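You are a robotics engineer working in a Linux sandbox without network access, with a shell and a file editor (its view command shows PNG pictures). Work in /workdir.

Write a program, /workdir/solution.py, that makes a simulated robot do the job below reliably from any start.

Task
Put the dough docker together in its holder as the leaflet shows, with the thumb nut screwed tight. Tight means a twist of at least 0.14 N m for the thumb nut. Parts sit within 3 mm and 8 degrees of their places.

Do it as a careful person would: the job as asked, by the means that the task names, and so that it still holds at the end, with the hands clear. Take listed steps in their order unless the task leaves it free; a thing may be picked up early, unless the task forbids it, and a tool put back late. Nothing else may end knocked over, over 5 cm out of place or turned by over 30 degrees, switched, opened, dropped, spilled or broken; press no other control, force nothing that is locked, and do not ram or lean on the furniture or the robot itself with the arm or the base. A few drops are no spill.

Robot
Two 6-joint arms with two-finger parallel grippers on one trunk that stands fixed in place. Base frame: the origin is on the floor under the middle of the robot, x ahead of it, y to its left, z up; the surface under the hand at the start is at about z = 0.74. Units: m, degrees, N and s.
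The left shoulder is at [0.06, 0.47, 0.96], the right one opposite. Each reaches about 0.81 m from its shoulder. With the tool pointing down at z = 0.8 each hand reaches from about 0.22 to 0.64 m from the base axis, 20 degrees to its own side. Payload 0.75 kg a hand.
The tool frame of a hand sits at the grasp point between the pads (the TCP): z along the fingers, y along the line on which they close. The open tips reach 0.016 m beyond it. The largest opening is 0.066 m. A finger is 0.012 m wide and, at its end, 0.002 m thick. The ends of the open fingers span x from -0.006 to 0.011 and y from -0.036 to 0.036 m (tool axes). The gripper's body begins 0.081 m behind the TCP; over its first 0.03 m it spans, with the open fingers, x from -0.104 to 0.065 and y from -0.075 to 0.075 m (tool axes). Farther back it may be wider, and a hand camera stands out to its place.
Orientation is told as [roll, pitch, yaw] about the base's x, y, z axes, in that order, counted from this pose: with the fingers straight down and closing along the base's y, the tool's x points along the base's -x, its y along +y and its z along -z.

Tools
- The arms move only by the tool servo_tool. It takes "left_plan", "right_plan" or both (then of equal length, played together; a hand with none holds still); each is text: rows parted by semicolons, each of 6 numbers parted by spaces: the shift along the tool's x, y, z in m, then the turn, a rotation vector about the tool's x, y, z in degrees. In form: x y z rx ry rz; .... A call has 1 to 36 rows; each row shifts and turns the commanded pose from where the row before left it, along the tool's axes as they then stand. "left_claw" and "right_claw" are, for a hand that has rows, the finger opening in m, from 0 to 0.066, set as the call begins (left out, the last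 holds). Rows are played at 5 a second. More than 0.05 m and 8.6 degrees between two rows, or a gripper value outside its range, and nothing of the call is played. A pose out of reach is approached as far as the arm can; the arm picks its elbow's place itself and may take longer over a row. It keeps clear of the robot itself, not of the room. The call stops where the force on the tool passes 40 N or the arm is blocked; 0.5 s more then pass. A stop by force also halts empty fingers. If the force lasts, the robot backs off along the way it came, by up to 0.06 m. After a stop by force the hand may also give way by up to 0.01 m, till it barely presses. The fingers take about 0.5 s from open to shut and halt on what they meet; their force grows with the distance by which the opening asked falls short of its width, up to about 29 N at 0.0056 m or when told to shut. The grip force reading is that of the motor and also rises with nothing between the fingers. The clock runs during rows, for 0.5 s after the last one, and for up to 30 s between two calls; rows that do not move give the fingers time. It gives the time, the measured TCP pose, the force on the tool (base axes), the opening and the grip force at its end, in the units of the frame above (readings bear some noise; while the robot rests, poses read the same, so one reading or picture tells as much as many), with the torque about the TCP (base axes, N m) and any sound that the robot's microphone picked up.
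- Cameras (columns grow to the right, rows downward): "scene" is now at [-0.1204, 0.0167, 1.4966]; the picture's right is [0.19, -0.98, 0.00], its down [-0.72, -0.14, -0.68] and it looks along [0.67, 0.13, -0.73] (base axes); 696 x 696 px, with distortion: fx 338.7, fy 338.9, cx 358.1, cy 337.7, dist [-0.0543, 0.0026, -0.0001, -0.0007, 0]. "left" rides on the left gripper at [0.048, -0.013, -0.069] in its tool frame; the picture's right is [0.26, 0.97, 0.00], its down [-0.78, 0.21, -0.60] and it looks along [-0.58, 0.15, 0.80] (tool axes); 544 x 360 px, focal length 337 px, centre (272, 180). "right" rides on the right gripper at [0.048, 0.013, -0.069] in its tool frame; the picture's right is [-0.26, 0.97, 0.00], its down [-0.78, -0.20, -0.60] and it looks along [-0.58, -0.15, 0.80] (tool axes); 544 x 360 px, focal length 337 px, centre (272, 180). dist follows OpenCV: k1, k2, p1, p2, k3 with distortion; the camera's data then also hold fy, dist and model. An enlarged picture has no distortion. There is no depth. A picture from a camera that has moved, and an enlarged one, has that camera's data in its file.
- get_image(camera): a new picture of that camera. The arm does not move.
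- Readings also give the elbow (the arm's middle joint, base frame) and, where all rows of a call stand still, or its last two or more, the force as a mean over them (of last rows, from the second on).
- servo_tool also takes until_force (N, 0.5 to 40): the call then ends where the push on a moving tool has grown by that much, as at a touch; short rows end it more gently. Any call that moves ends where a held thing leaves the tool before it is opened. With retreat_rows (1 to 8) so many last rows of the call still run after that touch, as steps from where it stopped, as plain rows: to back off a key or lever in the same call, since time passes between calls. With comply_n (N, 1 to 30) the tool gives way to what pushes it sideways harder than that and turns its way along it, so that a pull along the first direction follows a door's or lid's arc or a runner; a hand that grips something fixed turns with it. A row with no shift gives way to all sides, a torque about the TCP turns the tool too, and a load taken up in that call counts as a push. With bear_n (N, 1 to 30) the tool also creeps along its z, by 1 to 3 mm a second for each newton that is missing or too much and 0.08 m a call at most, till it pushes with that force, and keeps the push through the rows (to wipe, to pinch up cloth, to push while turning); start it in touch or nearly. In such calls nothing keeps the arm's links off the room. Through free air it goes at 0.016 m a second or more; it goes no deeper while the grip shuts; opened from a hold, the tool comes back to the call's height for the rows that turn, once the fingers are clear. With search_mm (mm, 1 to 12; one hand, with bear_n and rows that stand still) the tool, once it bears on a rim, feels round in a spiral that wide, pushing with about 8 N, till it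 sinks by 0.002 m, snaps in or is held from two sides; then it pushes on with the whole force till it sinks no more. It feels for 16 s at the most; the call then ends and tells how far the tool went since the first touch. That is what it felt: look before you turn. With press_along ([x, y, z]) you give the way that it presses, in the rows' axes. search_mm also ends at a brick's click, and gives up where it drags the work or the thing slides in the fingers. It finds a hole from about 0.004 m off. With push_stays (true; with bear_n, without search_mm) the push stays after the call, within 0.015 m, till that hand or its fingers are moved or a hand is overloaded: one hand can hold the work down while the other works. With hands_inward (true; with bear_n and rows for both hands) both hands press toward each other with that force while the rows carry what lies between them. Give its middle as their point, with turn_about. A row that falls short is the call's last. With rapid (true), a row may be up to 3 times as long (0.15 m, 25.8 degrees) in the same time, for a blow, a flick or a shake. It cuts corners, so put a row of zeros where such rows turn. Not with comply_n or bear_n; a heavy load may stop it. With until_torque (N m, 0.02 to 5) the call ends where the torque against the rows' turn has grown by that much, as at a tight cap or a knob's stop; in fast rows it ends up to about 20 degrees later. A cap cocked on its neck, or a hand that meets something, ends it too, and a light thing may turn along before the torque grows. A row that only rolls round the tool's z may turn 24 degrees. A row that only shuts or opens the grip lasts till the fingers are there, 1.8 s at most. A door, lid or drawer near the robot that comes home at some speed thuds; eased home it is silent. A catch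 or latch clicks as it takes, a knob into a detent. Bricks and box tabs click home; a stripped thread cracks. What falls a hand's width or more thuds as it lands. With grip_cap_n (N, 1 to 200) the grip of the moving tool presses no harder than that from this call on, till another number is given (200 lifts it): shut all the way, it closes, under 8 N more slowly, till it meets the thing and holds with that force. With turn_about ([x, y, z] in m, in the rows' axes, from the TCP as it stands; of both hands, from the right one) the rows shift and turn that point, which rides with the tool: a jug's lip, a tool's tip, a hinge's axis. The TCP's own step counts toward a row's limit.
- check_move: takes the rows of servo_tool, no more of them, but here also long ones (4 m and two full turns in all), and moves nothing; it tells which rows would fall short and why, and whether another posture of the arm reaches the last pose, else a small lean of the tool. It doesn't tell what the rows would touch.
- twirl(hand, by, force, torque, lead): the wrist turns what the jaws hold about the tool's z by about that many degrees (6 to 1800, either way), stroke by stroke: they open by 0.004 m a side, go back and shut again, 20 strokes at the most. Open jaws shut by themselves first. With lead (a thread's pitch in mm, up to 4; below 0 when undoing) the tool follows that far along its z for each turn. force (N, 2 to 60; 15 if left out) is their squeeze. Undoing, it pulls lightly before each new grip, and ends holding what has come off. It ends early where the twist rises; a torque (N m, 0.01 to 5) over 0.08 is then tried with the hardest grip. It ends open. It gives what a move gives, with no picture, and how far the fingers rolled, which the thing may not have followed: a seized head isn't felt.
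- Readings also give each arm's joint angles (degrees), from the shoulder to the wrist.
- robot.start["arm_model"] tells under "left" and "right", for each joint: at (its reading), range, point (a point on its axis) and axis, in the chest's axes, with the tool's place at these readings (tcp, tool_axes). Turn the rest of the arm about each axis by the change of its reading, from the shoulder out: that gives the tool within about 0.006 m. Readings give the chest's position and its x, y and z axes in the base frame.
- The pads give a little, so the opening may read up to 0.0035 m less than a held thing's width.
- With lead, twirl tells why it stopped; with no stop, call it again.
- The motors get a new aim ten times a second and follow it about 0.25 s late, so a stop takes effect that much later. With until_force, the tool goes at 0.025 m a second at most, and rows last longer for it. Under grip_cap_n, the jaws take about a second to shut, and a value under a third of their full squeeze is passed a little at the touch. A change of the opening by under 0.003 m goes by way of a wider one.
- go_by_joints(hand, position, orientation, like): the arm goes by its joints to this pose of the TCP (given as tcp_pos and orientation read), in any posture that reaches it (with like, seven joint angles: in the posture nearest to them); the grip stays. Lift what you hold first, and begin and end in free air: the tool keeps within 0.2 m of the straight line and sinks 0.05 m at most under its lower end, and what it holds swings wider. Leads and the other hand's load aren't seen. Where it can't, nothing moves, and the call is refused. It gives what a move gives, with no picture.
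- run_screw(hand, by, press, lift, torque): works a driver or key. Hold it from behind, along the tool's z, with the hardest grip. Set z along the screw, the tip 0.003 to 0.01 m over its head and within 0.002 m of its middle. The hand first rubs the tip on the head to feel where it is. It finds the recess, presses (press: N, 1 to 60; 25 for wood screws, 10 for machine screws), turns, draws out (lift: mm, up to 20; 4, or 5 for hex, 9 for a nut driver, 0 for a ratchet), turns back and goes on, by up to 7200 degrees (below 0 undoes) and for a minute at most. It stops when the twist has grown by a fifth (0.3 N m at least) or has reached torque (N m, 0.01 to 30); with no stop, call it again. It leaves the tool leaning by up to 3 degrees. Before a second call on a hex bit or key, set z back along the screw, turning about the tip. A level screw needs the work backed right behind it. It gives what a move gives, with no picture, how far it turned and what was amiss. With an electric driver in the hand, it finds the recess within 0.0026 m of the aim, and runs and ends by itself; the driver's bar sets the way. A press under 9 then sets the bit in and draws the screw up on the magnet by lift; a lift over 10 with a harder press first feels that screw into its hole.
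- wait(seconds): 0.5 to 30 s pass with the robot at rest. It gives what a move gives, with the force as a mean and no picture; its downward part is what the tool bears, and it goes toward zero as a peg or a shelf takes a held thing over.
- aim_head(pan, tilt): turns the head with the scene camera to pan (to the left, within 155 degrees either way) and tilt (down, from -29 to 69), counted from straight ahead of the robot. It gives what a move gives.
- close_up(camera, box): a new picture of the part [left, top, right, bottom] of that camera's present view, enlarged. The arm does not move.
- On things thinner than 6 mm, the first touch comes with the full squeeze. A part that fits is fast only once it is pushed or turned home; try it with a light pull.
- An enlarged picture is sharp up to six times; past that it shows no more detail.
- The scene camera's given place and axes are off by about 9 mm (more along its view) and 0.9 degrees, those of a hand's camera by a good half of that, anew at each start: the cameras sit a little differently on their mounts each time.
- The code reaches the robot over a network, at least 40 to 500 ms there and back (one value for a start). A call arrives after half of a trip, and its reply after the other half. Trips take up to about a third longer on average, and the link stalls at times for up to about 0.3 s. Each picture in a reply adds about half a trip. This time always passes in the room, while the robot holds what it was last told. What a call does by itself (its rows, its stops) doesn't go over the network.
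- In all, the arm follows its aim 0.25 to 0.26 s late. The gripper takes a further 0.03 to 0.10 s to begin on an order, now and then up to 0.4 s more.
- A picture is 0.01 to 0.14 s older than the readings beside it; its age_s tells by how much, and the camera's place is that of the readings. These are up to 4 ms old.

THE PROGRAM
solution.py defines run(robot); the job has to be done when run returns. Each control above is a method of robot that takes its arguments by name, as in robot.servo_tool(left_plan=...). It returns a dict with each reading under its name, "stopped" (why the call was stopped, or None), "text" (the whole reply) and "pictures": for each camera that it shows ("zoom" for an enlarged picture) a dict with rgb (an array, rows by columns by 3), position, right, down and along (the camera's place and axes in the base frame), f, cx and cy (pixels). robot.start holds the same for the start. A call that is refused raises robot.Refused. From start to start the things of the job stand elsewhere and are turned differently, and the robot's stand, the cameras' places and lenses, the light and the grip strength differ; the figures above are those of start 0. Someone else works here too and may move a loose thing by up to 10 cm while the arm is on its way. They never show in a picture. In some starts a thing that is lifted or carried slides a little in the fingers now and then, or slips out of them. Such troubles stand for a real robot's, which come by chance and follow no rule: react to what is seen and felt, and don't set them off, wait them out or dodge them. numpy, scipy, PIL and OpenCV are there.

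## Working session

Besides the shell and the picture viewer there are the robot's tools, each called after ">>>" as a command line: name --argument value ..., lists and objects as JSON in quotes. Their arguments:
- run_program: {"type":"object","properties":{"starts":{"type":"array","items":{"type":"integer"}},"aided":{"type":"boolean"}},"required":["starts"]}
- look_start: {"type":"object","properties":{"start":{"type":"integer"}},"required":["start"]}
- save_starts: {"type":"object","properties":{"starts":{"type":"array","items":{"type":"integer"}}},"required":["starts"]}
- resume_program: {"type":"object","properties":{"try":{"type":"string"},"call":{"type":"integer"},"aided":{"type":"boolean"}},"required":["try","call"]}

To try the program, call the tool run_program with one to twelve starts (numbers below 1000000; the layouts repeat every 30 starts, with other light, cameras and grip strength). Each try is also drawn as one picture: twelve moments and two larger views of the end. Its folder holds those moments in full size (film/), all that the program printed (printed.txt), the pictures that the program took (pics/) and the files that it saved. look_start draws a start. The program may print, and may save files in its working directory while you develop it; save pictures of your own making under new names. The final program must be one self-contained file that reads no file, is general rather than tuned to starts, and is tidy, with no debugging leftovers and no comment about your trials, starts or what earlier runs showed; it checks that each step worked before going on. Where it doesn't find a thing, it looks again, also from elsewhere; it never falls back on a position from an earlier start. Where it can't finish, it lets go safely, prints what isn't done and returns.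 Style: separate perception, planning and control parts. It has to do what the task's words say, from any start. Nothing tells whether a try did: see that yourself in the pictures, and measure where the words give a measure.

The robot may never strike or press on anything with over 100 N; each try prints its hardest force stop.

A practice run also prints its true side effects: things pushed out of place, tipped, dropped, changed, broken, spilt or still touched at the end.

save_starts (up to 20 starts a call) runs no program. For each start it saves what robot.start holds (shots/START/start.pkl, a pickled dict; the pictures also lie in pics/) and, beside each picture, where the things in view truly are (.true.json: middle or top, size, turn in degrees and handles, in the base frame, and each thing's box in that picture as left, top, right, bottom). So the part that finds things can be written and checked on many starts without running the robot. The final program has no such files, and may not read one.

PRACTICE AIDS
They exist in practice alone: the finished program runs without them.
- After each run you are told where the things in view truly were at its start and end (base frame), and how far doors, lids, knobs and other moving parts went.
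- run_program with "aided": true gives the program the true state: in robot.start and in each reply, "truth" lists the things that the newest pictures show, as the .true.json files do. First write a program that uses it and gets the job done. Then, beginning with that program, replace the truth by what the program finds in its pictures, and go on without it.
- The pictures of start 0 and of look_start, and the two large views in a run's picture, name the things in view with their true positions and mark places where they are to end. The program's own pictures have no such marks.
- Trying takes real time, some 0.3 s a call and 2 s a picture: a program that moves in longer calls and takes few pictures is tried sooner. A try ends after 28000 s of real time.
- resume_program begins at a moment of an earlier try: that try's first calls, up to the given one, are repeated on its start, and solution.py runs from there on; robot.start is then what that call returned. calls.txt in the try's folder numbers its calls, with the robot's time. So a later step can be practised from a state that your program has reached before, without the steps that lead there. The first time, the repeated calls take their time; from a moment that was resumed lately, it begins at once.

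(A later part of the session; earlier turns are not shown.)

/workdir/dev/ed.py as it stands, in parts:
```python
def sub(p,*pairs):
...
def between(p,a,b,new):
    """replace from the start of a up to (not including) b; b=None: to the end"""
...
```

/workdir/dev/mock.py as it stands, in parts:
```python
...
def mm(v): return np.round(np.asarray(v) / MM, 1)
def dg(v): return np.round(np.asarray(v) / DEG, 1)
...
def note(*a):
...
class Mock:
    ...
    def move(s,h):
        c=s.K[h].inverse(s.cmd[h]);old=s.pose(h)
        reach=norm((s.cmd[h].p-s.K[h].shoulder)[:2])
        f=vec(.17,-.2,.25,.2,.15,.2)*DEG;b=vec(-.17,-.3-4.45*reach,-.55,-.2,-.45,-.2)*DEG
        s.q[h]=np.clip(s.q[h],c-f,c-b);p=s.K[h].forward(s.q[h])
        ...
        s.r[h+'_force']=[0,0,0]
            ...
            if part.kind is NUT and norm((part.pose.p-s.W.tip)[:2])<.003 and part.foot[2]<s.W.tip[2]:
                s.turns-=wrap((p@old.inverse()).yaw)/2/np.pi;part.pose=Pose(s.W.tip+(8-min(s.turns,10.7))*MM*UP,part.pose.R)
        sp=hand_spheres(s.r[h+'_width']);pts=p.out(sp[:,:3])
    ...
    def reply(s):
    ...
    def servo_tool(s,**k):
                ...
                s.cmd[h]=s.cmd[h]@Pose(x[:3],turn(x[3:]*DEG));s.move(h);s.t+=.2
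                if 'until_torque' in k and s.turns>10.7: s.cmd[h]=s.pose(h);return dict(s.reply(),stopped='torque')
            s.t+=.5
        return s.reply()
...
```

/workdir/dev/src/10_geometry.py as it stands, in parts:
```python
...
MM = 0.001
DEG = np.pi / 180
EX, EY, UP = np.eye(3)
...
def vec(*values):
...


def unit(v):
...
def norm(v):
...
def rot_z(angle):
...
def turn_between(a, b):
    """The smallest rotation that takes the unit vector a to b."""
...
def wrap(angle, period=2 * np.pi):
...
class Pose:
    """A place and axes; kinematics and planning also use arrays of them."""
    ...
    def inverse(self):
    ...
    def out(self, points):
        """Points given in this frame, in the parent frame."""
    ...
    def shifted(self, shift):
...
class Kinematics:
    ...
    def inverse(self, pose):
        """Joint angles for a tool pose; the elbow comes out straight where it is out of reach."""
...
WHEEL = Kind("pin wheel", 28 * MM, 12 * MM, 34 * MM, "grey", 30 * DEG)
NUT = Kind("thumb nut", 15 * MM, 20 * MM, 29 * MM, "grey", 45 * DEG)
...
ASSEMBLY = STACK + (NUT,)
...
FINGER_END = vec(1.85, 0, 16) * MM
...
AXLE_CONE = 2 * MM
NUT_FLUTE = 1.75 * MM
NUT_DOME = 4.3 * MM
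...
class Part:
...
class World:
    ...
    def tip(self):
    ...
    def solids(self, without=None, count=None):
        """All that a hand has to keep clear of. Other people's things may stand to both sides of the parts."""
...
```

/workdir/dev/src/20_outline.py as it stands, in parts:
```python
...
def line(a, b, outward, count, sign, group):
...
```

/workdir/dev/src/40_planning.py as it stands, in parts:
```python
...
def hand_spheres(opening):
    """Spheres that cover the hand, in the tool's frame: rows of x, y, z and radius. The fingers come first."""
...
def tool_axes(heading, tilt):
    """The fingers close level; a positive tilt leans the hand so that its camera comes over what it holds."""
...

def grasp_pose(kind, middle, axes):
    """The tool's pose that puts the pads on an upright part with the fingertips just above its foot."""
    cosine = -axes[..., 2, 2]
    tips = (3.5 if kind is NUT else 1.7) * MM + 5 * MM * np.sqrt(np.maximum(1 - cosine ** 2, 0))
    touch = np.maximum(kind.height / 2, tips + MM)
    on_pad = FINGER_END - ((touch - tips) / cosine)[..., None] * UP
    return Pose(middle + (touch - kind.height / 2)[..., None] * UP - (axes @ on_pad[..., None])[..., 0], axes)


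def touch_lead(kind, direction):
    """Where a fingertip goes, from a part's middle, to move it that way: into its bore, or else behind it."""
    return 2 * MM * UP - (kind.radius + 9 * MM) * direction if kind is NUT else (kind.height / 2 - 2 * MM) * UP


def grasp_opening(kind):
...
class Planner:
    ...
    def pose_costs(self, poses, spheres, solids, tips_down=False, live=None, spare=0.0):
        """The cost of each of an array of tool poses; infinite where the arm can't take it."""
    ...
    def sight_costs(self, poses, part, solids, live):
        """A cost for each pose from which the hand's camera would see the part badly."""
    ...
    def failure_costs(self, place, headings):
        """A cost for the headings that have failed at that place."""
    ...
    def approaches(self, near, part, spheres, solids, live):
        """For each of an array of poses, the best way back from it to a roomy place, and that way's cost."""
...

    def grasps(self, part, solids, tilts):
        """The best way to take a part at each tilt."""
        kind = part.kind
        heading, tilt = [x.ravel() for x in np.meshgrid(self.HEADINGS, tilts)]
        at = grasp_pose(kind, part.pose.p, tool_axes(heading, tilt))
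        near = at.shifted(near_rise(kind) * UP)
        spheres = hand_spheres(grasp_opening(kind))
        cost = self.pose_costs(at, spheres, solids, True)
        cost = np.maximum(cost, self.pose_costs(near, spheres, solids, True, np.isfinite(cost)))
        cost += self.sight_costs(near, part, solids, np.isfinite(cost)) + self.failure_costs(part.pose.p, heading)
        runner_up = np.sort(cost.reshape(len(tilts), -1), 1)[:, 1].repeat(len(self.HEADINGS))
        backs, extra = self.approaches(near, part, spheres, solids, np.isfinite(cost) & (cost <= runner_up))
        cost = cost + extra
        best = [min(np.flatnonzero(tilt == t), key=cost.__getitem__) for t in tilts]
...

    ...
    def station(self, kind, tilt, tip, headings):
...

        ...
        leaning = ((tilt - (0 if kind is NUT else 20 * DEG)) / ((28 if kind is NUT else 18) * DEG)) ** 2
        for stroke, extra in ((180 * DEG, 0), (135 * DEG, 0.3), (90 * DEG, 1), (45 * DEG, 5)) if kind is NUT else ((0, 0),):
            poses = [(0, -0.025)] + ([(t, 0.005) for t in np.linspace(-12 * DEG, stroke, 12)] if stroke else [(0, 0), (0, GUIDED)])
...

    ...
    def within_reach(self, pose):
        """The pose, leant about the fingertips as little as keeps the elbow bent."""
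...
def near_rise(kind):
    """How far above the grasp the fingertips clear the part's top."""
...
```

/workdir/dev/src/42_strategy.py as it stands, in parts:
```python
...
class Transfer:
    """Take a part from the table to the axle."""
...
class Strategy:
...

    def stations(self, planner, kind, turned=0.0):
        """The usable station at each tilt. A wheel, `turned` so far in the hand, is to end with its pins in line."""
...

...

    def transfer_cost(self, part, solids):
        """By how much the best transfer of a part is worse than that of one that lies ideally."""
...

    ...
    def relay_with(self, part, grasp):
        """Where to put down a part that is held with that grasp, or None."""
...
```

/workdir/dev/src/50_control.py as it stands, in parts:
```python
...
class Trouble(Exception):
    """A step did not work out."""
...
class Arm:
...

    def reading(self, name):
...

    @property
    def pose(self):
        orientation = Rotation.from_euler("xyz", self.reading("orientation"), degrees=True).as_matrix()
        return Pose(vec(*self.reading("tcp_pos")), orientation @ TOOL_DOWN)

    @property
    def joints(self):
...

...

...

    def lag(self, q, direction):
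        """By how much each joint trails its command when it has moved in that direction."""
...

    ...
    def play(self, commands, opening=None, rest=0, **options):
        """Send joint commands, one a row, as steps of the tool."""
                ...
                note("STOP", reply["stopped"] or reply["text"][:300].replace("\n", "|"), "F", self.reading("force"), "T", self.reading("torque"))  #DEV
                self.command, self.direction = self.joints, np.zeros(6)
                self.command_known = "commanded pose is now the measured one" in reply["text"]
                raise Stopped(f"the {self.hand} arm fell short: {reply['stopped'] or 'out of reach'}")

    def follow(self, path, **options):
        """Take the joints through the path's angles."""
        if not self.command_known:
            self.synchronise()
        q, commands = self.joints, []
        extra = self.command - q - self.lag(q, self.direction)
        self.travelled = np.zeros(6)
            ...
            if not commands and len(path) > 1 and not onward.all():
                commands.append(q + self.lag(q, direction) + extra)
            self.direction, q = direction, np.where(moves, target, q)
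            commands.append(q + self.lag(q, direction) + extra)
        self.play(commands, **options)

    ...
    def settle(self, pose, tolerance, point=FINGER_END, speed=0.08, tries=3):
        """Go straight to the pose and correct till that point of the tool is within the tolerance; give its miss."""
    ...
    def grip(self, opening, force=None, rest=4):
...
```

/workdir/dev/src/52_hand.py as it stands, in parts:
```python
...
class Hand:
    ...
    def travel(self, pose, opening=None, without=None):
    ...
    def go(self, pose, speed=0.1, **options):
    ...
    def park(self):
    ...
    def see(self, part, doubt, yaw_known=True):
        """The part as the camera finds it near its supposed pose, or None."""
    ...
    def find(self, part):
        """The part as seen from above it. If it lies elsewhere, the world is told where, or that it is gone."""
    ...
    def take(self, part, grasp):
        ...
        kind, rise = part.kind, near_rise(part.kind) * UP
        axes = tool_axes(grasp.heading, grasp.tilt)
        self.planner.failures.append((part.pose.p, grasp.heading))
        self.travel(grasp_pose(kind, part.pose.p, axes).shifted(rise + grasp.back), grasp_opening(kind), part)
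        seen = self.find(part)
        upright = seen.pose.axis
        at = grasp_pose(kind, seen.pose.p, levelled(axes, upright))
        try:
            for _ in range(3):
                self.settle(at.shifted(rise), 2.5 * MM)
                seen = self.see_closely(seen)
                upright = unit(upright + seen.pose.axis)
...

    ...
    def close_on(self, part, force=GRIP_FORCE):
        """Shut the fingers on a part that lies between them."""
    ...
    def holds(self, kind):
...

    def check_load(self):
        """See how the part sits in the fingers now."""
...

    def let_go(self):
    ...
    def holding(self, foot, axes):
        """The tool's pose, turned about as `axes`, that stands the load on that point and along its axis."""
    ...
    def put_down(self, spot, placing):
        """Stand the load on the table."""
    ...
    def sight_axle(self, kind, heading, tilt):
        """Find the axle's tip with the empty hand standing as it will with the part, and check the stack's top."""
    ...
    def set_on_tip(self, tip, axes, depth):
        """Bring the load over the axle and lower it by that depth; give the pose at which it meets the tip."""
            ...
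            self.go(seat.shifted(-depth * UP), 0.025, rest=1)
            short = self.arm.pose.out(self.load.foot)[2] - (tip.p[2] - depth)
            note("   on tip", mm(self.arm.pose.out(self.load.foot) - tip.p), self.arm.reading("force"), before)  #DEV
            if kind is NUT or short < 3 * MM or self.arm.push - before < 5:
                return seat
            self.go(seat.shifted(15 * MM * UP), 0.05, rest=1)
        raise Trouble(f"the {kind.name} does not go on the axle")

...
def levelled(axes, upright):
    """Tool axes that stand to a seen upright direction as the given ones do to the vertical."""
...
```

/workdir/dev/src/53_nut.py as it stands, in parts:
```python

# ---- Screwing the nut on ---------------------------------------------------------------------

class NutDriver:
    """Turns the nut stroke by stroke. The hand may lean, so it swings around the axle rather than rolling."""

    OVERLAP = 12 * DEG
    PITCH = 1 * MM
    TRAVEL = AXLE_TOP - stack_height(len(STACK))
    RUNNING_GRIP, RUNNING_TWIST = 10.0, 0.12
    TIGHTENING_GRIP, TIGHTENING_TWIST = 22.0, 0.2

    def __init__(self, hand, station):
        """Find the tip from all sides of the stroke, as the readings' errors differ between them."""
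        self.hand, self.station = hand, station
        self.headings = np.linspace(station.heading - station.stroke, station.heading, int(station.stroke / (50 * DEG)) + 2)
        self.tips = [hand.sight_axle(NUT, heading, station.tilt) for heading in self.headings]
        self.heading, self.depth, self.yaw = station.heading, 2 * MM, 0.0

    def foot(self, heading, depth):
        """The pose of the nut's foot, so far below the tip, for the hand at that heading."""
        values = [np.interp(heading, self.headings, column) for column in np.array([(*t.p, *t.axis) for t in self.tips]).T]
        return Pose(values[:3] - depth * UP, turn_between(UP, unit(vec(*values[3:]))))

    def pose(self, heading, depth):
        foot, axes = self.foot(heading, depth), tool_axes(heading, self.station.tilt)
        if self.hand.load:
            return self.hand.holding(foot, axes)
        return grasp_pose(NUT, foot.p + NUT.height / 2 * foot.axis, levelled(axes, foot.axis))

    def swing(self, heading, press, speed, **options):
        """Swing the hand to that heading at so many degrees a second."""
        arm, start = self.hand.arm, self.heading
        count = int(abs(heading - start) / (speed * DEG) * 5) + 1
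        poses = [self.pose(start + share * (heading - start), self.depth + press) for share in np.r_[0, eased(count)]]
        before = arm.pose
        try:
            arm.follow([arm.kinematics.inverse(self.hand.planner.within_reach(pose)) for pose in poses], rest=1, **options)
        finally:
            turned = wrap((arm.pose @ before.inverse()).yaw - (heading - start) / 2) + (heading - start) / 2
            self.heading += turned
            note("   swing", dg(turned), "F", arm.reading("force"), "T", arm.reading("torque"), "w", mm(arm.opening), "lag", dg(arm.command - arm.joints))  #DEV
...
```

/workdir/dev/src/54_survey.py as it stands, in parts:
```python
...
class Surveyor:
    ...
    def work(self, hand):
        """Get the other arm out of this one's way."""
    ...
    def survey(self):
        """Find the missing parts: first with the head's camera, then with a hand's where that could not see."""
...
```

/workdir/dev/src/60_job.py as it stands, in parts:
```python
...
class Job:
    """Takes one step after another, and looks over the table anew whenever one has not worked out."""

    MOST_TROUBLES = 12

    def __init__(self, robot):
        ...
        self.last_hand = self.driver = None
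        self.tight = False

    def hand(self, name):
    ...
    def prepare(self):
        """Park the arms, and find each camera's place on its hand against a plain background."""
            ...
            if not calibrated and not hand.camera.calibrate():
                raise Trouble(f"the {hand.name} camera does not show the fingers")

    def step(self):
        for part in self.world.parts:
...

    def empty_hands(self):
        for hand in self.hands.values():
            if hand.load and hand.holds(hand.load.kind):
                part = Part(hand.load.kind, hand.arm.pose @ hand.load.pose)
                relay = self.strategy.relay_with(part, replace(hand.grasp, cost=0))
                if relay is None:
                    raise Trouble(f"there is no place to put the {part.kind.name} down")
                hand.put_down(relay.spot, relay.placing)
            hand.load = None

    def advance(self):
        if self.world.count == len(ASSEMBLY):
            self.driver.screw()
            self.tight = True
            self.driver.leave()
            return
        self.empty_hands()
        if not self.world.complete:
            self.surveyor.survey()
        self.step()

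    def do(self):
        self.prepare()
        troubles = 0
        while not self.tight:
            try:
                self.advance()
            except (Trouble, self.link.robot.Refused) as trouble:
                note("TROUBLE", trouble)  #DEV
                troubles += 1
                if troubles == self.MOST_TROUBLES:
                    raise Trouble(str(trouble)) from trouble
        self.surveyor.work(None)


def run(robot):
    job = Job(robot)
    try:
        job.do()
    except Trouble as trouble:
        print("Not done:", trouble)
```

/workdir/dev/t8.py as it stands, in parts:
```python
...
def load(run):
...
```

```bash
cd /workdir && cat > /tmp/e.py <<'E'
exec(open('/workdir/dev/ed.py').read())
sub('50_control.py',
('''                self.command, self.direction = self.joints, np.zeros(6)
                self.command_known = "commanded pose is now the measured one" in reply["text"]
''','''                self.command, self.command_known = self.joints, False
'''),
('''    def follow(self, path, **options):
        """Take the joints through the path's angles."""
        if not''','''    def follow(self, path, **options):
        """Take the joints through the path's angles."""
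        self.play(self.commands_for(path), **options)

    def commands_for(self, path):
        if not'''),
('''            commands.append(q + self.lag(q, direction) + extra)
        self.play(commands, **options)
''','''            commands.append(q + self.lag(q, direction) + extra)
        return commands
'''),
('''    def lag(self, q, direction):''','''    @property
    def twist(self):
        """The torque on the tool about the vertical."""
        return self.reading("torque")[2]

    def lag(self, q, direction):'''))

between('40_planning.py','def grasp_pose(','def touch_lead','''def grasp_pose(kind, middle, axes):
    """The tool's pose that puts the pads on an upright part with the fingertips just above its foot.

    A leaning pad takes a flat part above its lower corner, where it reaches down farthest.
    """
    sine, cosine = axes[..., 2, 0], -axes[..., 2, 2]
    aside = (0 if kind is NUT else -2.4 * MM) * np.clip(sine / 0.2, -1, 1)
    tips = (3.5 if kind is NUT else 1.5) * MM + 5 * MM * np.abs(sine) + aside * sine
    on_pad = FINGER_END + aside[..., None] * EX - ((kind.height / 2 - tips) / cosine)[..., None] * UP
    return Pose(middle - (axes @ on_pad[..., None])[..., 0], axes)


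''')
sub('40_planning.py',
('''        at = grasp_pose(kind, part.pose.p, tool_axes(heading, tilt))
        near = at.shifted(near_rise(kind) * UP)
        spheres = hand_spheres(grasp_opening(kind))
        cost = self.pose_costs(at, spheres, solids, True)
        cost = np.maximum(cost, self.pose_costs(near, spheres, solids, True, np.isfinite(cost)))
        cost += self.sight_costs(near, part, solids, np.isfinite(cost)) + self.failure_costs(part.pose.p, heading)
        runner_up = np.sort(cost.reshape(len(tilts), -1), 1)[:, 1].repeat(len(self.HEADINGS))
        backs, extra = self.approaches(near, part, spheres, solids, np.isfinite(cost) & (cost <= runner_up))
''','''        near, cost = self.grasp_costs(part, tool_axes(heading, tilt), solids)
        cost += self.failure_costs(part.pose.p, heading)
        runner_up = np.sort(cost.reshape(len(tilts), -1), 1)[:, 1].repeat(len(self.HEADINGS))
        spheres = hand_spheres(grasp_opening(part.kind))
        backs, extra = self.approaches(near, part, spheres, solids, np.isfinite(cost) & (cost <= runner_up))
'''),
('''        """The best way to take a part at each tilt."""
        kind = part.kind
''','''        """The best way to take a part at each tilt."""
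'''),
('''    def grasps(self, part, solids, tilts):''','''    def grasp_costs(self, part, axes, solids):
        """For an array of tool axes: the poses just above the part, and the cost of taking it from each."""
        at = grasp_pose(part.kind, part.pose.p, axes)
        near, spheres = at.shifted(near_rise(part.kind) * UP), hand_spheres(grasp_opening(part.kind))
        cost = self.pose_costs(at, spheres, solids, True)
        cost = np.maximum(cost, self.pose_costs(near, spheres, solids, True, np.isfinite(cost)))
        return near, cost + self.sight_costs(near, part, solids, np.isfinite(cost))

    def squared(self, wheel, grasp, solids):
        """The grasp, turned as far as there is room so that each pad meets one of the wheel's pins head-on."""
        headings = grasp.heading + np.arange(-24, 25, 2) * DEG
        cost = self.grasp_costs(wheel, tool_axes(headings, np.full(len(headings), grasp.tilt)), solids)[1]
        cost += (wrap(headings - wheel.pose.yaw, WHEEL.period) / (5 * DEG)) ** 2 + np.abs(headings - grasp.heading)
        return replace(grasp, heading=headings[cost.argmin()]) if np.isfinite(cost.min()) else grasp

    def grasps(self, part, solids, tilts):'''),
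('(45 * DEG, 5))','(70 * DEG, 4))'))

between('42_strategy.py','    def stations(','    def transfer_cost','''    def stations(self, planner, kind):
        """The usable station at each tilt. All wheels are to end with their pins in line."""
        headings = self.world.holder.yaw + np.arange(12) * kind.period if kind is WHEEL else planner.HEADINGS
        key = (planner.hand, len(planner.failures), kind, *np.round(self.world.tip, 3))
        if key not in self._stations:
            tilts = planner.SCREWING_TILTS if kind is NUT else planner.THREADING_TILTS
            stations = [planner.station(kind, tilt, self.world.tip, headings) for tilt in tilts]
            self._stations[key] = {station.tilt: station for station in stations if np.isfinite(station.cost)}
        return self._stations[key]

    def transfers(self, part, solids):
        found = []
        for planner in self.planners.values():
            stations = self.stations(planner, part.kind)
            for grasp in planner.grasps(part, solids, list(stations)) if stations else ():
                found.append(Transfer(part, grasp, stations[grasp.tilt], grasp.cost + stations[grasp.tilt].cost))
        return found

''')

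sub('52_hand.py',
('''        axes = tool_axes(grasp.heading, grasp.tilt)
        self.planner.failures.append((part.pose.p, grasp.heading))
        self.travel(grasp_pose(kind, part.pose.p, axes).shifted(rise + grasp.back), grasp_opening(kind), part)
        seen = self.find(part)
        upright = seen.pose.axis
''','''        self.planner.failures.append((part.pose.p, grasp.heading))
        hover = grasp_pose(kind, part.pose.p, tool_axes(grasp.heading, grasp.tilt)).shifted(rise + grasp.back)
        self.travel(hover, grasp_opening(kind), part)
        seen = self.find(part)
        if kind is WHEEL:
            grasp = self.planner.squared(Part(kind, Pose(part.pose.p, seen.pose.R)), grasp, self.world.solids(part))
            note("   squared", dg(grasp.heading), dg(wrap(grasp.heading - seen.pose.yaw, WHEEL.period)))  #DEV
        axes, upright = tool_axes(grasp.heading, grasp.tilt), seen.pose.axis
'''),
('''            short = self.arm.pose.out(self.load.foot)[2] - (tip.p[2] - depth)
            note("   on tip", mm(self.arm.pose.out(self.load.foot) - tip.p), self.arm.reading("force"), before)  #DEV
            if kind is NUT or short < 3 * MM or self.arm.push - before < 5:
                return seat
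''','''            off = self.arm.pose.out(self.load.foot) - tip.p
            note("   on tip", mm(off), self.arm.reading("force"), before)  #DEV
            if norm(off[:2]) < 1.8 * MM if kind is NUT else off[2] + depth < 3 * MM or self.arm.push - before < 5:
                return seat
'''))

open('/workdir/dev/src/53_nut.py','w').write('''

# ---- Screwing the nut on ---------------------------------------------------------------------

@dataclass(frozen=True)
class Pace:
    """How to turn the nut: the grip, the turn in a row, the rows between two readings and the twist at which to stop."""
    grip: float
    row_turn: float
    rows: int
    twist: float


RUNNING = Pace(16.0, 6 * DEG, 8, 0.18)
NEARING = Pace(16.0, 6 * DEG, 2, 0.18)
TIGHTENING = Pace(24.0, 3 * DEG, 1, 0.28)


class NutDriver:
    """Turns the nut stroke by stroke. The hand may lean, so it swings around the axle rather than rolling."""

    OVERLAP = 12 * DEG

    def __init__(self, hand, station):
        """Find the tip from all sides of the stroke, as the readings' errors differ between them."""
        self.hand, self.station = hand, station
        self.headings = np.linspace(station.heading - station.stroke, station.heading, int(station.stroke / (50 * DEG)) + 2)
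        self.tips = [hand.sight_axle(NUT, heading, station.tilt) for heading in self.headings]
        self.heading, self.depth, self.yaw = station.heading, 0.0, 0.0

    def foot(self, heading, depth):
        """The pose of the nut's foot, so far below the tip, for the hand at that heading."""
        values = [np.interp(heading, self.headings, column) for column in np.array([(*t.p, *t.axis) for t in self.tips]).T]
        return Pose(values[:3] - depth * UP, turn_between(UP, unit(vec(*values[3:]))))

    def pose(self, heading, depth):
        foot, axes = self.foot(heading, depth), tool_axes(heading, self.station.tilt)
        if self.hand.load:
            return self.hand.holding(foot, axes)
        return grasp_pose(NUT, foot.p + NUT.height / 2 * foot.axis, levelled(axes, foot.axis))

    def arc(self, heading, depth, row_turn):
        """Joint angles, row by row, for swinging the hand to that heading."""
        headings = np.linspace(self.heading, heading, int(abs(heading - self.heading) / row_turn) + 2)
        return [self.hand.arm.kinematics.inverse(self.hand.planner.within_reach(self.pose(h, depth))) for h in headings]

    def start(self):
        """Set the nut in the hand on the tip."""
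        hand, station = self.hand, self.station
        hand.set_on_tip(self.foot(station.heading, 0), tool_axes(station.heading, station.tilt), 4 * MM)
        self.yaw, self.depth = (hand.arm.pose @ hand.load.pose).yaw, AXLE_CONE
        hand.world.count += 1

    def stroke(self, pace):
        """Turn the nut till the stroke ends or the twist has risen, and let it go; give the last twist."""
        arm = self.hand.arm
        press = 2 * MM if self.depth < THREAD_END / 2 else 0.5 * MM
        commands = arm.commands_for(self.arc(self.headings[0], self.depth + press, pace.row_turn))
        try:
            for first in range(0, len(commands), pace.rows):
                before = arm.pose
                arm.play(commands[first:first + pace.rows])
                turned = (arm.pose @ before.inverse()).yaw
                self.heading, self.yaw = self.heading + turned, self.yaw + turned
                self.depth = min(self.depth - turned / (2 * np.pi) * THREAD_PITCH, THREAD_END)
                note("   turn", dg(turned), "F", arm.reading("force"), "T", arm.reading("torque"), "w", mm(arm.opening), "lag", dg(arm.command - arm.joints))  #DEV
                if arm.twist > pace.twist:
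                    break
            return arm.twist
        finally:
            self.hand.let_go()

    def expected(self):
        foot = self.foot(self.heading, self.depth)
        return Part(NUT, Pose(foot.p + NUT.height / 2 * foot.axis, foot.R @ rot_z(self.yaw)))

    def look(self):
        """The nut as seen between the open fingers, or None."""
        guess = self.expected()
        seen = self.hand.see(guess, 5 * MM) or self.hand.see(guess, 9 * MM, yaw_known=False)
        if seen is None or norm(seen.pose.p - guess.pose.p) > 9 * MM:
            return None
        self.depth = min(self.depth + 0.4 * (guess.pose.p - seen.pose.p)[2], THREAD_END)
        note("   nut depth", mm(self.depth), "slip", dg(wrap(seen.pose.yaw - self.yaw, NUT.period)))  #DEV
        self.yaw += wrap(seen.pose.yaw - self.yaw, NUT.period)
        pose = self.expected().pose
        return Part(NUT, Pose(vec(*seen.pose.p[:2], pose.p[2]), pose.R))

    def regrip(self, force):
        """Go back and take the nut anew, with each pad across two lobes."""
        hand, last = self.hand, self.station.heading + self.OVERLAP
        heading = last - (last - self.yaw - NUT.period / 2) % NUT.period
        hand.arm.follow(self.arc(heading, self.depth, 7.5 * DEG), rest=1)
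        self.heading = heading
        seen = self.look()
        nut = seen or self.expected()
        hand.settle(grasp_pose(NUT, nut.pose.p, levelled(tool_axes(heading, self.station.tilt), nut.pose.axis)), 1.5 * MM)
        try:
            hand.close_on(nut, force)
        except Trouble:
            if seen is None:
                hand.world.count -= 1
            raise

    def screw(self):
        """Run the nut down to the thread's end; then, with a new and harder grip, tighten it."""
        pace = RUNNING
        for _ in range(int(2 * THREAD_END / THREAD_PITCH * 2 * np.pi / self.station.stroke)):
            if not self.hand.load:
                self.regrip(pace.grip)
            twist, near_end = self.stroke(pace), self.depth > THREAD_END - 2.5 * MM
            if pace is TIGHTENING and twist > pace.twist:
                if not near_end:
                    raise Trouble("the nut jams before the thread's end")
                return
            pace = TIGHTENING if twist > RUNNING.twist else NEARING if near_end else RUNNING
        raise Trouble("the nut does not get tight")

    def leave(self):
        if self.hand.load:
            self.hand.let_go()
        self.hand.go(self.pose(self.heading, -10 * MM), 0.06)
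''')
sub('10_geometry.py',('NUT_FLUTE =','THREAD_PITCH = 1.25 * MM\nTHREAD_END = 9 * MM\nNUT_FLUTE ='))

between('60_job.py','    def empty_hands(self):',None,'''    def empty_hands(self):
        for hand in self.hands.values():
            if hand.load and hand.still_holds():
                part = Part(hand.load.kind, hand.arm.pose @ hand.load.pose)
                relay = self.strategy.relay_with(part, replace(hand.grasp, cost=0))
                if relay is None:
                    raise Trouble(f"there is no place to put the {part.kind.name} down")
                hand.put_down(relay.spot, relay.placing)
            hand.load = None

    def advance(self):
        if not self.prepared:
            return self.prepare()
        if self.world.count == len(ASSEMBLY):
            self.driver.screw()
            self.tight = True
            return
        self.empty_hands()
        if not self.world.complete:
            self.surveyor.survey()
        self.step()

    def do(self):
        """Work till the nut is tight, or till one step has failed too often."""
        troubles, reached = 0, 0
        while not self.tight:
            try:
                self.advance()
            except self.setbacks as trouble:
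                note("TROUBLE", trouble)  #DEV
                troubles = troubles + 1 if self.world.count <= reached else 1
                reached = max(reached, self.world.count)
                if troubles == self.MOST_TROUBLES:
                    raise

    def withdraw(self):
        """Put down whatever is held and take both hands clear of the work."""
        with suppress(*self.setbacks):
            if self.world.count == len(ASSEMBLY):
                self.driver.leave()
            self.empty_hands()
        for hand in self.hands.values():
            for _ in range(3):
                with suppress(*self.setbacks):
                    hand.park()

    def remainder(self):
        """What is still to do, in words."""
        left = [kind.name for kind in ASSEMBLY[self.world.count:]]
        return (f"put on the {', '.join(left)}; " if left else "") + "tighten the thumb nut"


def run(robot):
    job = Job(robot)
    try:
        job.do()
        print("Done: the docker is put together and its thumb nut is tight.")
    except job.setbacks as trouble:
        print(f"Not done, as {trouble}. Still to do: {job.remainder()}.")
    job.withdraw()
''')
sub('60_job.py',('MOST_TROUBLES = 12','MOST_TROUBLES = 8'),
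('''        self.tight = False
''','''        self.prepared = self.tight = False
        self.setbacks = (Trouble, robot.Refused)
'''),
('''                raise Trouble(f"the {hand.name} camera does not show the fingers")
''','''                raise Trouble(f"the {hand.name} camera does not show the fingers")
        self.prepared = True
'''))
sub('52_hand.py',('''    def check_load(self):''','''    def still_holds(self):
        """Give the fingers time to shut, and tell whether the load is still between them."""
        self.arm.grip(0)
        return self.holds(self.load.kind)

    def check_load(self):'''))
s=open('/workdir/dev/mock.py').read()
s=s.replace("(8-min(s.turns,10.7))*MM","(8.5-1.25*min(s.turns,6))*MM").replace("                if 'until_torque' in k and s.turns>10.7: s.cmd[h]=s.pose(h);return dict(s.reply(),stopped='torque')\n","                s.r[h+'_torque']=[0,0,.35*(s.turns>6 and bool(s.held[h]))]\n")
open('/workdir/dev/mock.py','w').write(s)
E
python3 /tmp/e.py && dev/build.sh && (python3 dev/mock.py 0 1 2 3 4 5 6 7 8 9 > /tmp/m0.txt 2>&1 & python3 dev/mock.py 10 11 12 13 14 15 16 17 18 19 > /tmp/m1.txt 2>&1; wait; cat /tmp/m0.txt /tmp/m1.txt | cut -c1-150)
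```

```text
Done: the docker is put together and its thumb nut is tight.
0 stack 14 turns 6.0 calls 396 pics 114 sim 864 cpu 28 least room 4.5
[ 368  957.4] !! hand in fixture left -0.5 [402.3  72.1 937.3]
[ 389  988.6] !! hand in fixture left -1.2 [402.3  72.1 936.7]
[ 410 1020.0] !! hand in fixture left -1.8 [402.3  72.1 936. ]
[ 430 1050.4] !! hand in fixture left -2.4 [402.3  72.7 935.5]
Done: the docker is put together and its thumb nut is tight.
1 stack 14 turns 6.0 calls 437 pics 116 sim 1069 cpu 42 least room -2.4
[  24   91.2] !! out of view wheel spacer [160.9814  13.6567]
Done: the docker is put together and its thumb nut is tight.
2 stack 14 turns 6.0 calls 436 pics 119 sim 1023 cpu 19 least room 3.3
[ 297  796.8] !! hand in fixture right -2.0 [444.9  20.2 935.9]
[ 304  811.4] !! hand in fixture right -2.4 [444.9  20.1 935.5]
[ 311  826.0] !! hand in fixture right -2.8 [444.9  20.1 935.1]
[ 318  840.6] !! hand in fixture right -3.1 [444.9  20.1 934.8]
[ 325  855.2] !! hand in fixture right -3.3 [444.9  20.1 934.6]
[ 332  869.8] !! hand in fixture right -3.6 [444.9  20.1 934.3]
[ 339  884.4] !! hand in fixture right -3.9 [444.9  20.1 934. ]
[ 352  903.8] !! hand in fixture right -4.0 [444.9  20.1 933.7]
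[ 365  923.2] !! hand in fixture right -4.0 [444.9  20.1 933.4]
[ 378  942.6] !! hand in fixture right -4.0 [444.9  20.1 933.1]
[ 391  962.0] !! hand in fixture right -4.2 [444.9  20.1 932.7]
[ 404  981.4] !! hand in fixture right -4.3 [444.9  20.1 932.4]
[ 417 1000.8] !! hand in fixture right -4.3 [444.9  20.1 932.1]
[ 430 1020.2] !! hand in fixture right -4.3 [444.9  20.1 931.8]
Done: the docker is put together and its thumb nut is tight.
3 stack 14 turns 6.0 calls 444 pics 116 sim 1048 cpu 14 least room -4.3
Done: the docker is put together and its thumb nut is tight.
4 stack 14 turns 6.0 calls 472 pics 119 sim 1143 cpu 17 least room 0.8
[ 405 1036.0] !! hand in fixture right -0.1 [399.  -29.7 937.6]
[ 422 1061.2] !! hand in fixture right -0.6 [399.  -29.7 937.1]
Done: the docker is put together and its thumb nut is tight.
5 stack 14 turns 6.0 calls 429 pics 109 sim 1080 cpu 16 least room -0.6
Done: the docker is put together and its thumb nut is tight.
6 stack 14 turns 6.0 calls 424 pics 116 sim 1021 cpu 24 least room 4.6
[ 310  841.0] !! hand in fixture right -2.1 [444.9  20.2 935.7]
[ 331  884.8] !! hand in fixture right -3.1 [444.9  20.2 934.8]
[ 338  899.4] !! hand in fixture right -3.4 [444.9  20.2 934.5]
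[ 371  952.8] !! hand in fixture right -4.0 [444.9  20.1 933.6]
[ 384  972.2] !! hand in fixture right -4.0 [444.9  20.1 933.3]
[ 397  991.6] !! hand in fixture right -4.0 [444.9  20.1 932.9]
[ 423 1030.4] !! hand in fixture right -4.3 [444.9  20.1 932.3]
[ 436 1049.8] !! hand in fixture right -4.3 [444.8  20.1 932. ]
[ 448 1068.0] !! hand in fixture right -4.7 [445.1  19.5 931.7]
Done: the docker is put together and its thumb nut is tight.
7 stack 14 turns 6.0 calls 455 pics 115 sim 1085 cpu 15 least room -4.7
Done: the docker is put together and its thumb nut is tight.
8 stack 14 turns 6.0 calls 411 pics 107 sim 1034 cpu 15 least room 4.6
[ 304  796.0] !! hand in fixture left -0.1 [451.   72.  937.9]
[ 312  814.0] !! hand in fixture left -0.5 [451.   72.  937.4]
[ 320  832.0] !! hand in fixture left -1.0 [451.   72.  936.9]
[ 337  857.2] !! hand in fixture left -1.5 [451.   72.  936.5]
[ 354  882.4] !! hand in fixture left -1.9 [451.   72.1 936. ]
[ 371  907.6] !! hand in fixture left -2.4 [451.   72.1 935.5]
[ 388  932.8] !! hand in fixture left -2.9 [451.   72.1 935.1]
[ 405  958.0] !! hand in fixture left -3.4 [451.   72.1 934.6]
Done: the docker is put together and its thumb nut is tight.
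9 stack 14 turns 6.0 calls 419 pics 113 sim 986 cpu 22 least room -3.4
[ 389  984.2] !! hand in fixture left -0.0 [403.1 124.8 937.5]
[ 410 1015.4] !! hand in fixture left -0.7 [403.1 124.8 936.9]
Done: the docker is put together and its thumb nut is tight.
10 stack 14 turns 6.0 calls 424 pics 114 sim 1044 cpu 25 least room -0.7
Done: the docker is put together and its thumb nut is tight.
11 stack 14 turns 6.0 calls 364 pics 105 sim 879 cpu 19 least room 4.6
[ 203  558.6] !! hand in fixture left -0.3 [654.4 235.9 757.3]
[ 203  558.8] !! hand in fixture left -0.3 [654.4 235.9 757.3]
[ 203  559.0] !! hand in fixture left -0.3 [654.4 235.9 757.3]
[ 203  559.2] !! hand in fixture left -0.3 [654.4 235.9 757.3]
[ 203  559.4] !! hand in fixture left -0.3 [654.4 235.9 757.3]
[ 204  560.4] !! hand in fixture left -0.3 [654.3 235.9 757.3]
[ 319  838.0] !! hand in fixture left -0.8 [451.1  23.7 937.2]
[ 326  852.6] !! hand in fixture left -1.1 [451.1  23.7 936.9]
[ 333  867.2] !! hand in fixture left -1.4 [451.1  23.7 936.6]
[ 340  881.8] !! hand in fixture left -1.7 [451.1  23.7 936.2]
[ 347  896.4] !! hand in fixture left -2.0 [451.1  23.8 935.9]
[ 354  911.0] !! hand in fixture left -2.3 [451.1  23.8 935.6]
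[ 361  925.6] !! hand in fixture left -2.7 [451.   23.8 935.3]
[ 374  945.0] !! hand in fixture left -3.0 [451.   23.8 935. ]
[ 387  964.4] !! hand in fixture left -3.3 [451.   23.8 934.7]
[ 400  983.8] !! hand in fixture left -3.6 [451.   23.8 934.4]
[ 413 1003.2] !! hand in fixture left -3.8 [451.   23.8 934.1]
[ 426 1022.6] !! hand in fixture left -3.8 [451.   23.8 933.7]
[ 439 1042.0] !! hand in fixture left -3.8 [451.   23.8 933.4]
[ 452 1061.4] !! hand in fixture left -3.9 [451.   23.8 933.1]
Done: the docker is put together and its thumb nut is tight.
12 stack 14 turns 6.0 calls 466 pics 119 sim 1089 cpu 27 least room -3.9
[ 324  907.8] !! hand in fixture right -2.0 [444.9  20.2 935.9]
[ 331  922.2] !! hand in fixture right -2.3 [444.9  20.2 935.6]
[ 352  965.4] !! hand in fixture right -3.2 [444.9  20.1 934.7]
[ 359  979.8] !! hand in fixture right -3.5 [444.9  20.1 934.4]
Done: the docker is put together and its thumb nut is tight.
13 stack 14 turns 6.0 calls 471 pics 119 sim 1156 cpu 29 least room -3.5
Done: the docker is put together and its thumb nut is tight.
14 stack 14 turns 6.0 calls 439 pics 116 sim 1105 cpu 18 least room 4.6
[  97  247.6] !! limit right [ 28.8  68.7  44.6   2.7  30.6 176.2]
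[ 390 1005.0] !! hand in fixture left -0.3 [500.6  72.9 937.7]
[ 397 1019.4] !! hand in fixture left -0.7 [500.6  72.9 937.3]
[ 404 1033.8] !! hand in fixture left -0.9 [500.6  72.9 937. ]
[ 411 1048.2] !! hand in fixture left -1.2 [500.6  72.9 936.7]
[ 418 1062.6] !! hand in fixture left -1.5 [500.6  72.9 936.4]
[ 425 1077.0] !! hand in fixture left -1.8 [500.6  72.9 936.1]
[ 432 1091.4] !! hand in fixture left -2.1 [500.6  72.9 935.8]
[ 439 1105.8] !! hand in fixture left -2.4 [500.6  72.9 935.5]
[ 452 1125.0] !! hand in fixture left -2.7 [500.6  72.9 935.2]
[ 465 1144.2] !! hand in fixture left -3.0 [500.6  72.9 935. ]
[ 478 1163.4] !! hand in fixture left -3.3 [500.6  72.9 934.7]
[ 491 1182.6] !! hand in fixture left -3.6 [500.6  72.9 934.4]
[ 504 1201.8] !! hand in fixture left -3.8 [500.6  72.9 934.1]
[ 517 1221.0] !! hand in fixture left -3.8 [500.6  72.9 933.8]
[ 530 1240.2] !! hand in fixture left -3.8 [500.6  72.9 933.5]
Done: the docker is put together and its thumb nut is tight.
15 stack 14 turns 6.0 calls 543 pics 137 sim 1265 cpu 30 least room -3.8
[ 314  872.4] !! hand in fixture right -2.3 [444.9  20.2 935.6]
Done: the docker is put together and its thumb nut is tight.
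16 stack 14 turns 6.0 calls 455 pics 113 sim 1110 cpu 20 least room -2.3
[ 301  796.8] !! hand in fixture left -0.2 [451.   23.7 937.7]
[ 308  811.2] !! hand in fixture left -0.5 [451.   23.7 937.4]
[ 315  825.6] !! hand in fixture left -0.8 [451.1  23.7 937.1]
[ 322  840.0] !! hand in fixture left -1.2 [451.   23.7 936.8]
[ 329  854.4] !! hand in fixture left -1.5 [451.   23.7 936.5]
[ 336  868.8] !! hand in fixture left -1.8 [451.   23.7 936.2]
[ 343  883.2] !! hand in fixture left -2.1 [451.   23.7 935.9]
[ 350  897.6] !! hand in fixture left -2.4 [451.   23.8 935.6]
[ 363  916.8] !! hand in fixture left -2.7 [451.   23.8 935.3]
[ 376  936.0] !! hand in fixture left -3.0 [451.   23.8 934.9]
[ 389  955.2] !! hand in fixture left -3.3 [451.   23.8 934.6]
[ 402  974.4] !! hand in fixture left -3.7 [451.   23.8 934.3]
[ 415  993.6] !! hand in fixture left -3.8 [451.   23.8 934. ]
[ 428 1012.8] !! hand in fixture left -3.8 [451.   23.8 933.7]
[ 441 1032.0] !! hand in fixture left -3.8 [451.   23.8 933.4]
[ 454 1051.2] !! hand in fixture left -4.0 [451.   23.8 933.1]
Done: the docker is put together and its thumb nut is tight.
17 stack 14 turns 6.0 calls 461 pics 118 sim 1068 cpu 14 least room -4.0
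[ 337  934.6] !! hand in fixture left -0.5 [403.   72.8 937.1]
[ 358  965.8] !! hand in fixture left -1.2 [403.   72.8 936.4]
[ 379  997.0] !! hand in fixture left -1.8 [403.   72.8 935.8]
[ 400 1028.2] !! hand in fixture left -2.4 [403.   72.8 935.2]
Done: the docker is put together and its thumb nut is tight.
18 stack 14 turns 6.0 calls 407 pics 107 sim 1047 cpu 15 least room -2.4
Done: the docker is put together and its thumb nut is tight.
19 stack 14 turns 6.0 calls 416 pics 117 sim 1021 cpu 20 least room 4.7
```

```bash
cd /workdir && python3 dev/mock.py 3 -v 2>&1 | awk '/=== part 13/{f=1} f' | head -50 | cut -c1-170
```

```text
[ 212  605.6] === part 13 thumb nut [ 399.6 -109.9  750. ] right heading 0.0 tilt -30.0 station 90.0 90.0 cost 4.3
[ 214  615.4]    stack 13 0.0
[ 214  615.4]    axle [450.  20. 933.] [ 0. -0.] q [ 59.7  61.4  23.6 -26.   79.9  60.9]
[ 215  619.0]    stack 13 0.0
[ 215  619.0]    axle [450.  20. 933.] [ 0. -0.] q [52.8 47.4 49.2 -4.8 53.7  9.6]
[ 216  622.6]    stack 13 0.0
[ 216  622.6]    axle [450.  20. 933.] [ 0. -0.] q [ 44.7  54.4  36.6  22.5  68.5 -49.8]
[ 218  630.8]    miss [ 0.1 -0.   0.1] F [0, 0, 0]
[ 219  632.8]    miss [-0.  0.  0.] F [0, 0, 0]
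[ 220  634.6]    grip thumb nut 28.0 0.0 [0, 0, 0]
[ 224  645.0]    miss [0. 0. 0.] F [0, 0, 0]
[ 225  646.4]    on tip [ 0.  0. -4.] [0, 0, 0] 0
[ 226  648.8]    turn -42.0 F [0, 0, 0] T [0, 0, 0.0] w 28.0 lag [ 0.2 -0.2 -0.5 -0.2  0.1  0.2]
[ 227  651.2]    turn -48.0 F [0, 0, 0] T [0, 0, 0.0] w 28.0 lag [ 0.2 -0.2 -0.5 -0.2  0.1  0.2]
[ 229  656.4]    nut depth 2.1 slip -0.0
[ 230  657.6]    miss [ 0.  -0.  -0.2] F [0, 0, 0]
[ 231  659.4]    grip thumb nut 28.0 0.0 [0, 0, 0]
[ 232  661.8]    turn -34.2 F [0, 0, 0] T [0, 0, 0.0] w 28.0 lag [ 0.2 -0.2 -0.5 -0.2  0.1  0.2]
[ 233  663.8]    turn -34.2 F [0, 0, 0] T [0, 0, 0.0] w 28.0 lag [ 0.2 -0.2 -0.5 -0.2  0.1  0.2]
[ 235  669.4]    nut depth 2.2 slip -0.0
[ 236  670.6]    miss [ 0.  -0.  -0.1] F [0, 0, 0]
[ 237  672.4]    grip thumb nut 28.0 0.0 [0, 0, 0]
[ 238  674.8]    turn -33.8 F [0, 0, 0] T [0, 0, 0.0] w 28.0 lag [ 0.2 -3.1  0.3 -0.2 -0.5  0.2]
[ 239  677.2]    turn -45.0 F [0, 0, 0] T [0, 0, 0.0] w 28.0 lag [ 0.2 -0.2 -0.5 -0.2  0.1  0.2]
[ 240  678.4]    turn -11.3 F [0, 0, 0] T [0, 0, 0.0] w 28.0 lag [ 0.2 -0.2 -0.5 -0.2  0.1  0.2]
[ 242  684.0]    nut depth 2.5 slip -0.0
[ 243  685.2]    miss [ 0.  -0.  -0.1] F [0, 0, 0]
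[ 244  687.0]    grip thumb nut 28.0 0.0 [0, 0, 0]
[ 245  689.4]    turn -33.8 F [0, 0, 0] T [0, 0, 0.0] w 28.0 lag [ 0.2 -3.1  0.3 -0.2 -0.5  0.2]
[ 246  691.8]    turn -45.0 F [0, 0, 0] T [0, 0, 0.0] w 28.0 lag [ 0.2 -0.2 -0.5 -0.2  0.1  0.2]
[ 247  693.0]    turn -11.3 F [0, 0, 0] T [0, 0, 0.0] w 28.0 lag [ 0.2 -0.2 -0.5 -0.2  0.1  0.2]
[ 249  698.6]    nut depth 2.7 slip -0.0
[ 250  699.8]    miss [ 0.   0.  -0.1] F [0, 0, 0]
[ 251  701.6]    grip thumb nut 28.0 0.0 [0, 0, 0]
[ 252  704.0]    turn -33.8 F [0, 0, 0] T [0, 0, 0.0] w 28.0 lag [ 0.2 -3.1  0.3 -0.2 -0.5  0.2]
[ 253  706.4]    turn -45.0 F [0, 0, 0] T [0, 0, 0.0] w 28.0 lag [ 0.2 -0.2 -0.5 -0.2  0.1  0.2]
[ 254  707.6]    turn -11.3 F [0, 0, 0] T [0, 0, 0.0] w 28.0 lag [ 0.2 -0.2 -0.5 -0.2  0.1  0.2]
[ 256  713.2]    nut depth 3.0 slip -0.0
[ 257  714.4]    miss [ 0.  0. -0.] F [0, 0, 0]
[ 258  716.2]    grip thumb nut 28.0 0.0 [0, 0, 0]
[ 259  718.6]    turn -33.8 F [0, 0, 0] T [0, 0, 0.0] w 28.0 lag [ 0.2 -3.1  0.3 -0.2 -0.5  0.2]
[ 260  721.0]    turn -45.0 F [0, 0, 0] T [0, 0, 0.0] w 28.0 lag [ 0.2 -0.2 -0.5 -0.2  0.1  0.2]
[ 261  722.2]    turn -11.3 F [0, 0, 0] T [0, 0, 0.0] w 28.0 lag [ 0.2 -0.2 -0.5 -0.2  0.1  0.2]
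[ 263  727.8]    nut depth 3.3 slip -0.0
[ 264  729.0]    miss [ 0.  0. -0.] F [0, 0, 0]
[ 265  730.8]    grip thumb nut 28.0 0.0 [0, 0, 0]
[ 266  733.2]    turn -33.8 F [0, 0, 0] T [0, 0, 0.0] w 28.0 lag [ 0.2 -3.1  0.3 -0.2 -0.5  0.2]
[ 267  735.6]    turn -45.0 F [0, 0, 0] T [0, 0, 0.0] w 28.0 lag [ 0.2 -0.2 -0.5 -0.2  0.1  0.2]
[ 268  736.8]    turn -11.3 F [0, 0, 0] T [0, 0, 0.0] w 28.0 lag [ 0.2 -0.2 -0.5 -0.2  0.1  0.2]
[ 270  742.4]    nut depth 3.6 slip -0.0
```

```bash
cd /workdir && python3 dev/mock.py 3 -v 2>&1 | grep -B6 -A4 "in fixture" | head -30 | cut -c1-170
```

```text
[ 291  786.2]    nut depth 4.6 slip -0.0
[ 292  787.4]    miss [ 0. -0. -0.] F [0, 0, 0]
[ 293  789.2]    grip thumb nut 28.0 0.0 [0, 0, 0]
[ 294  791.6]    turn -33.8 F [0, 0, 0] T [0, 0, 0.0] w 28.0 lag [ 0.2 -3.1  0.3 -0.2 -0.5  0.2]
[ 295  794.0]    turn -45.0 F [0, 0, 0] T [0, 0, 0.0] w 28.0 lag [ 0.2 -0.2 -0.5 -0.2  0.1  0.2]
[ 296  795.2]    turn -11.3 F [0, 0, 0] T [0, 0, 0.0] w 28.0 lag [ 0.2 -0.2 -0.5 -0.2  0.1  0.2]
[ 297  796.8] !! hand in fixture right -2.0 [444.9  20.2 935.9]
[ 298  800.8]    nut depth 4.9 slip -0.0
[ 299  802.0]    miss [ 0. -0. -0.] F [0, 0, 0]
[ 300  803.8]    grip thumb nut 28.0 0.0 [0, 0, 0]
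[ 301  806.2]    turn -33.8 F [0, 0, 0] T [0, 0, 0.0] w 28.0 lag [ 0.2 -3.1  0.3 -0.2 -0.5  0.2]
[ 302  808.6]    turn -45.0 F [0, 0, 0] T [0, 0, 0.0] w 28.0 lag [ 0.2 -0.2 -0.5 -0.2  0.1  0.2]
[ 303  809.8]    turn -11.3 F [0, 0, 0] T [0, 0, 0.0] w 28.0 lag [ 0.2 -0.2 -0.5 -0.2  0.1  0.2]
[ 304  811.4] !! hand in fixture right -2.4 [444.9  20.1 935.5]
[ 305  815.4]    nut depth 5.2 slip -0.0
[ 306  816.6]    miss [ 0. -0. -0.] F [0, 0, 0]
[ 307  818.4]    grip thumb nut 28.0 0.0 [0, 0, 0]
[ 308  820.8]    turn -33.8 F [0, 0, 0] T [0, 0, 0.0] w 28.0 lag [ 0.2 -3.1  0.3 -0.2 -0.5  0.2]
[ 309  823.2]    turn -45.0 F [0, 0, 0] T [0, 0, 0.0] w 28.0 lag [ 0.2 -0.2 -0.5 -0.2  0.1  0.2]
[ 310  824.4]    turn -11.3 F [0, 0, 0] T [0, 0, 0.0] w 28.0 lag [ 0.2 -0.2 -0.5 -0.2  0.1  0.2]
[ 311  826.0] !! hand in fixture right -2.8 [444.9  20.1 935.1]
[ 312  830.0]    nut depth 5.5 slip -0.0
[ 313  831.2]    miss [ 0. -0. -0.] F [0, 0, 0]
[ 314  833.0]    grip thumb nut 28.0 0.0 [0, 0, 0]
[ 315  835.4]    turn -33.8 F [0, 0, 0] T [0, 0, 0.0] w 28.0 lag [ 0.2 -3.1  0.3 -0.2 -0.5  0.2]
[ 316  837.8]    turn -45.0 F [0, 0, 0] T [0, 0, 0.0] w 28.0 lag [ 0.2 -0.2 -0.5 -0.2  0.1  0.2]
[ 317  839.0]    turn -11.3 F [0, 0, 0] T [0, 0, 0.0] w 28.0 lag [ 0.2 -0.2 -0.5 -0.2  0.1  0.2]
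[ 318  840.6] !! hand in fixture right -3.1 [444.9  20.1 934.8]
[ 319  844.6]    nut depth 5.8 slip -0.0
[ 320  845.8]    miss [ 0. -0. -0.] F [0, 0, 0]
```

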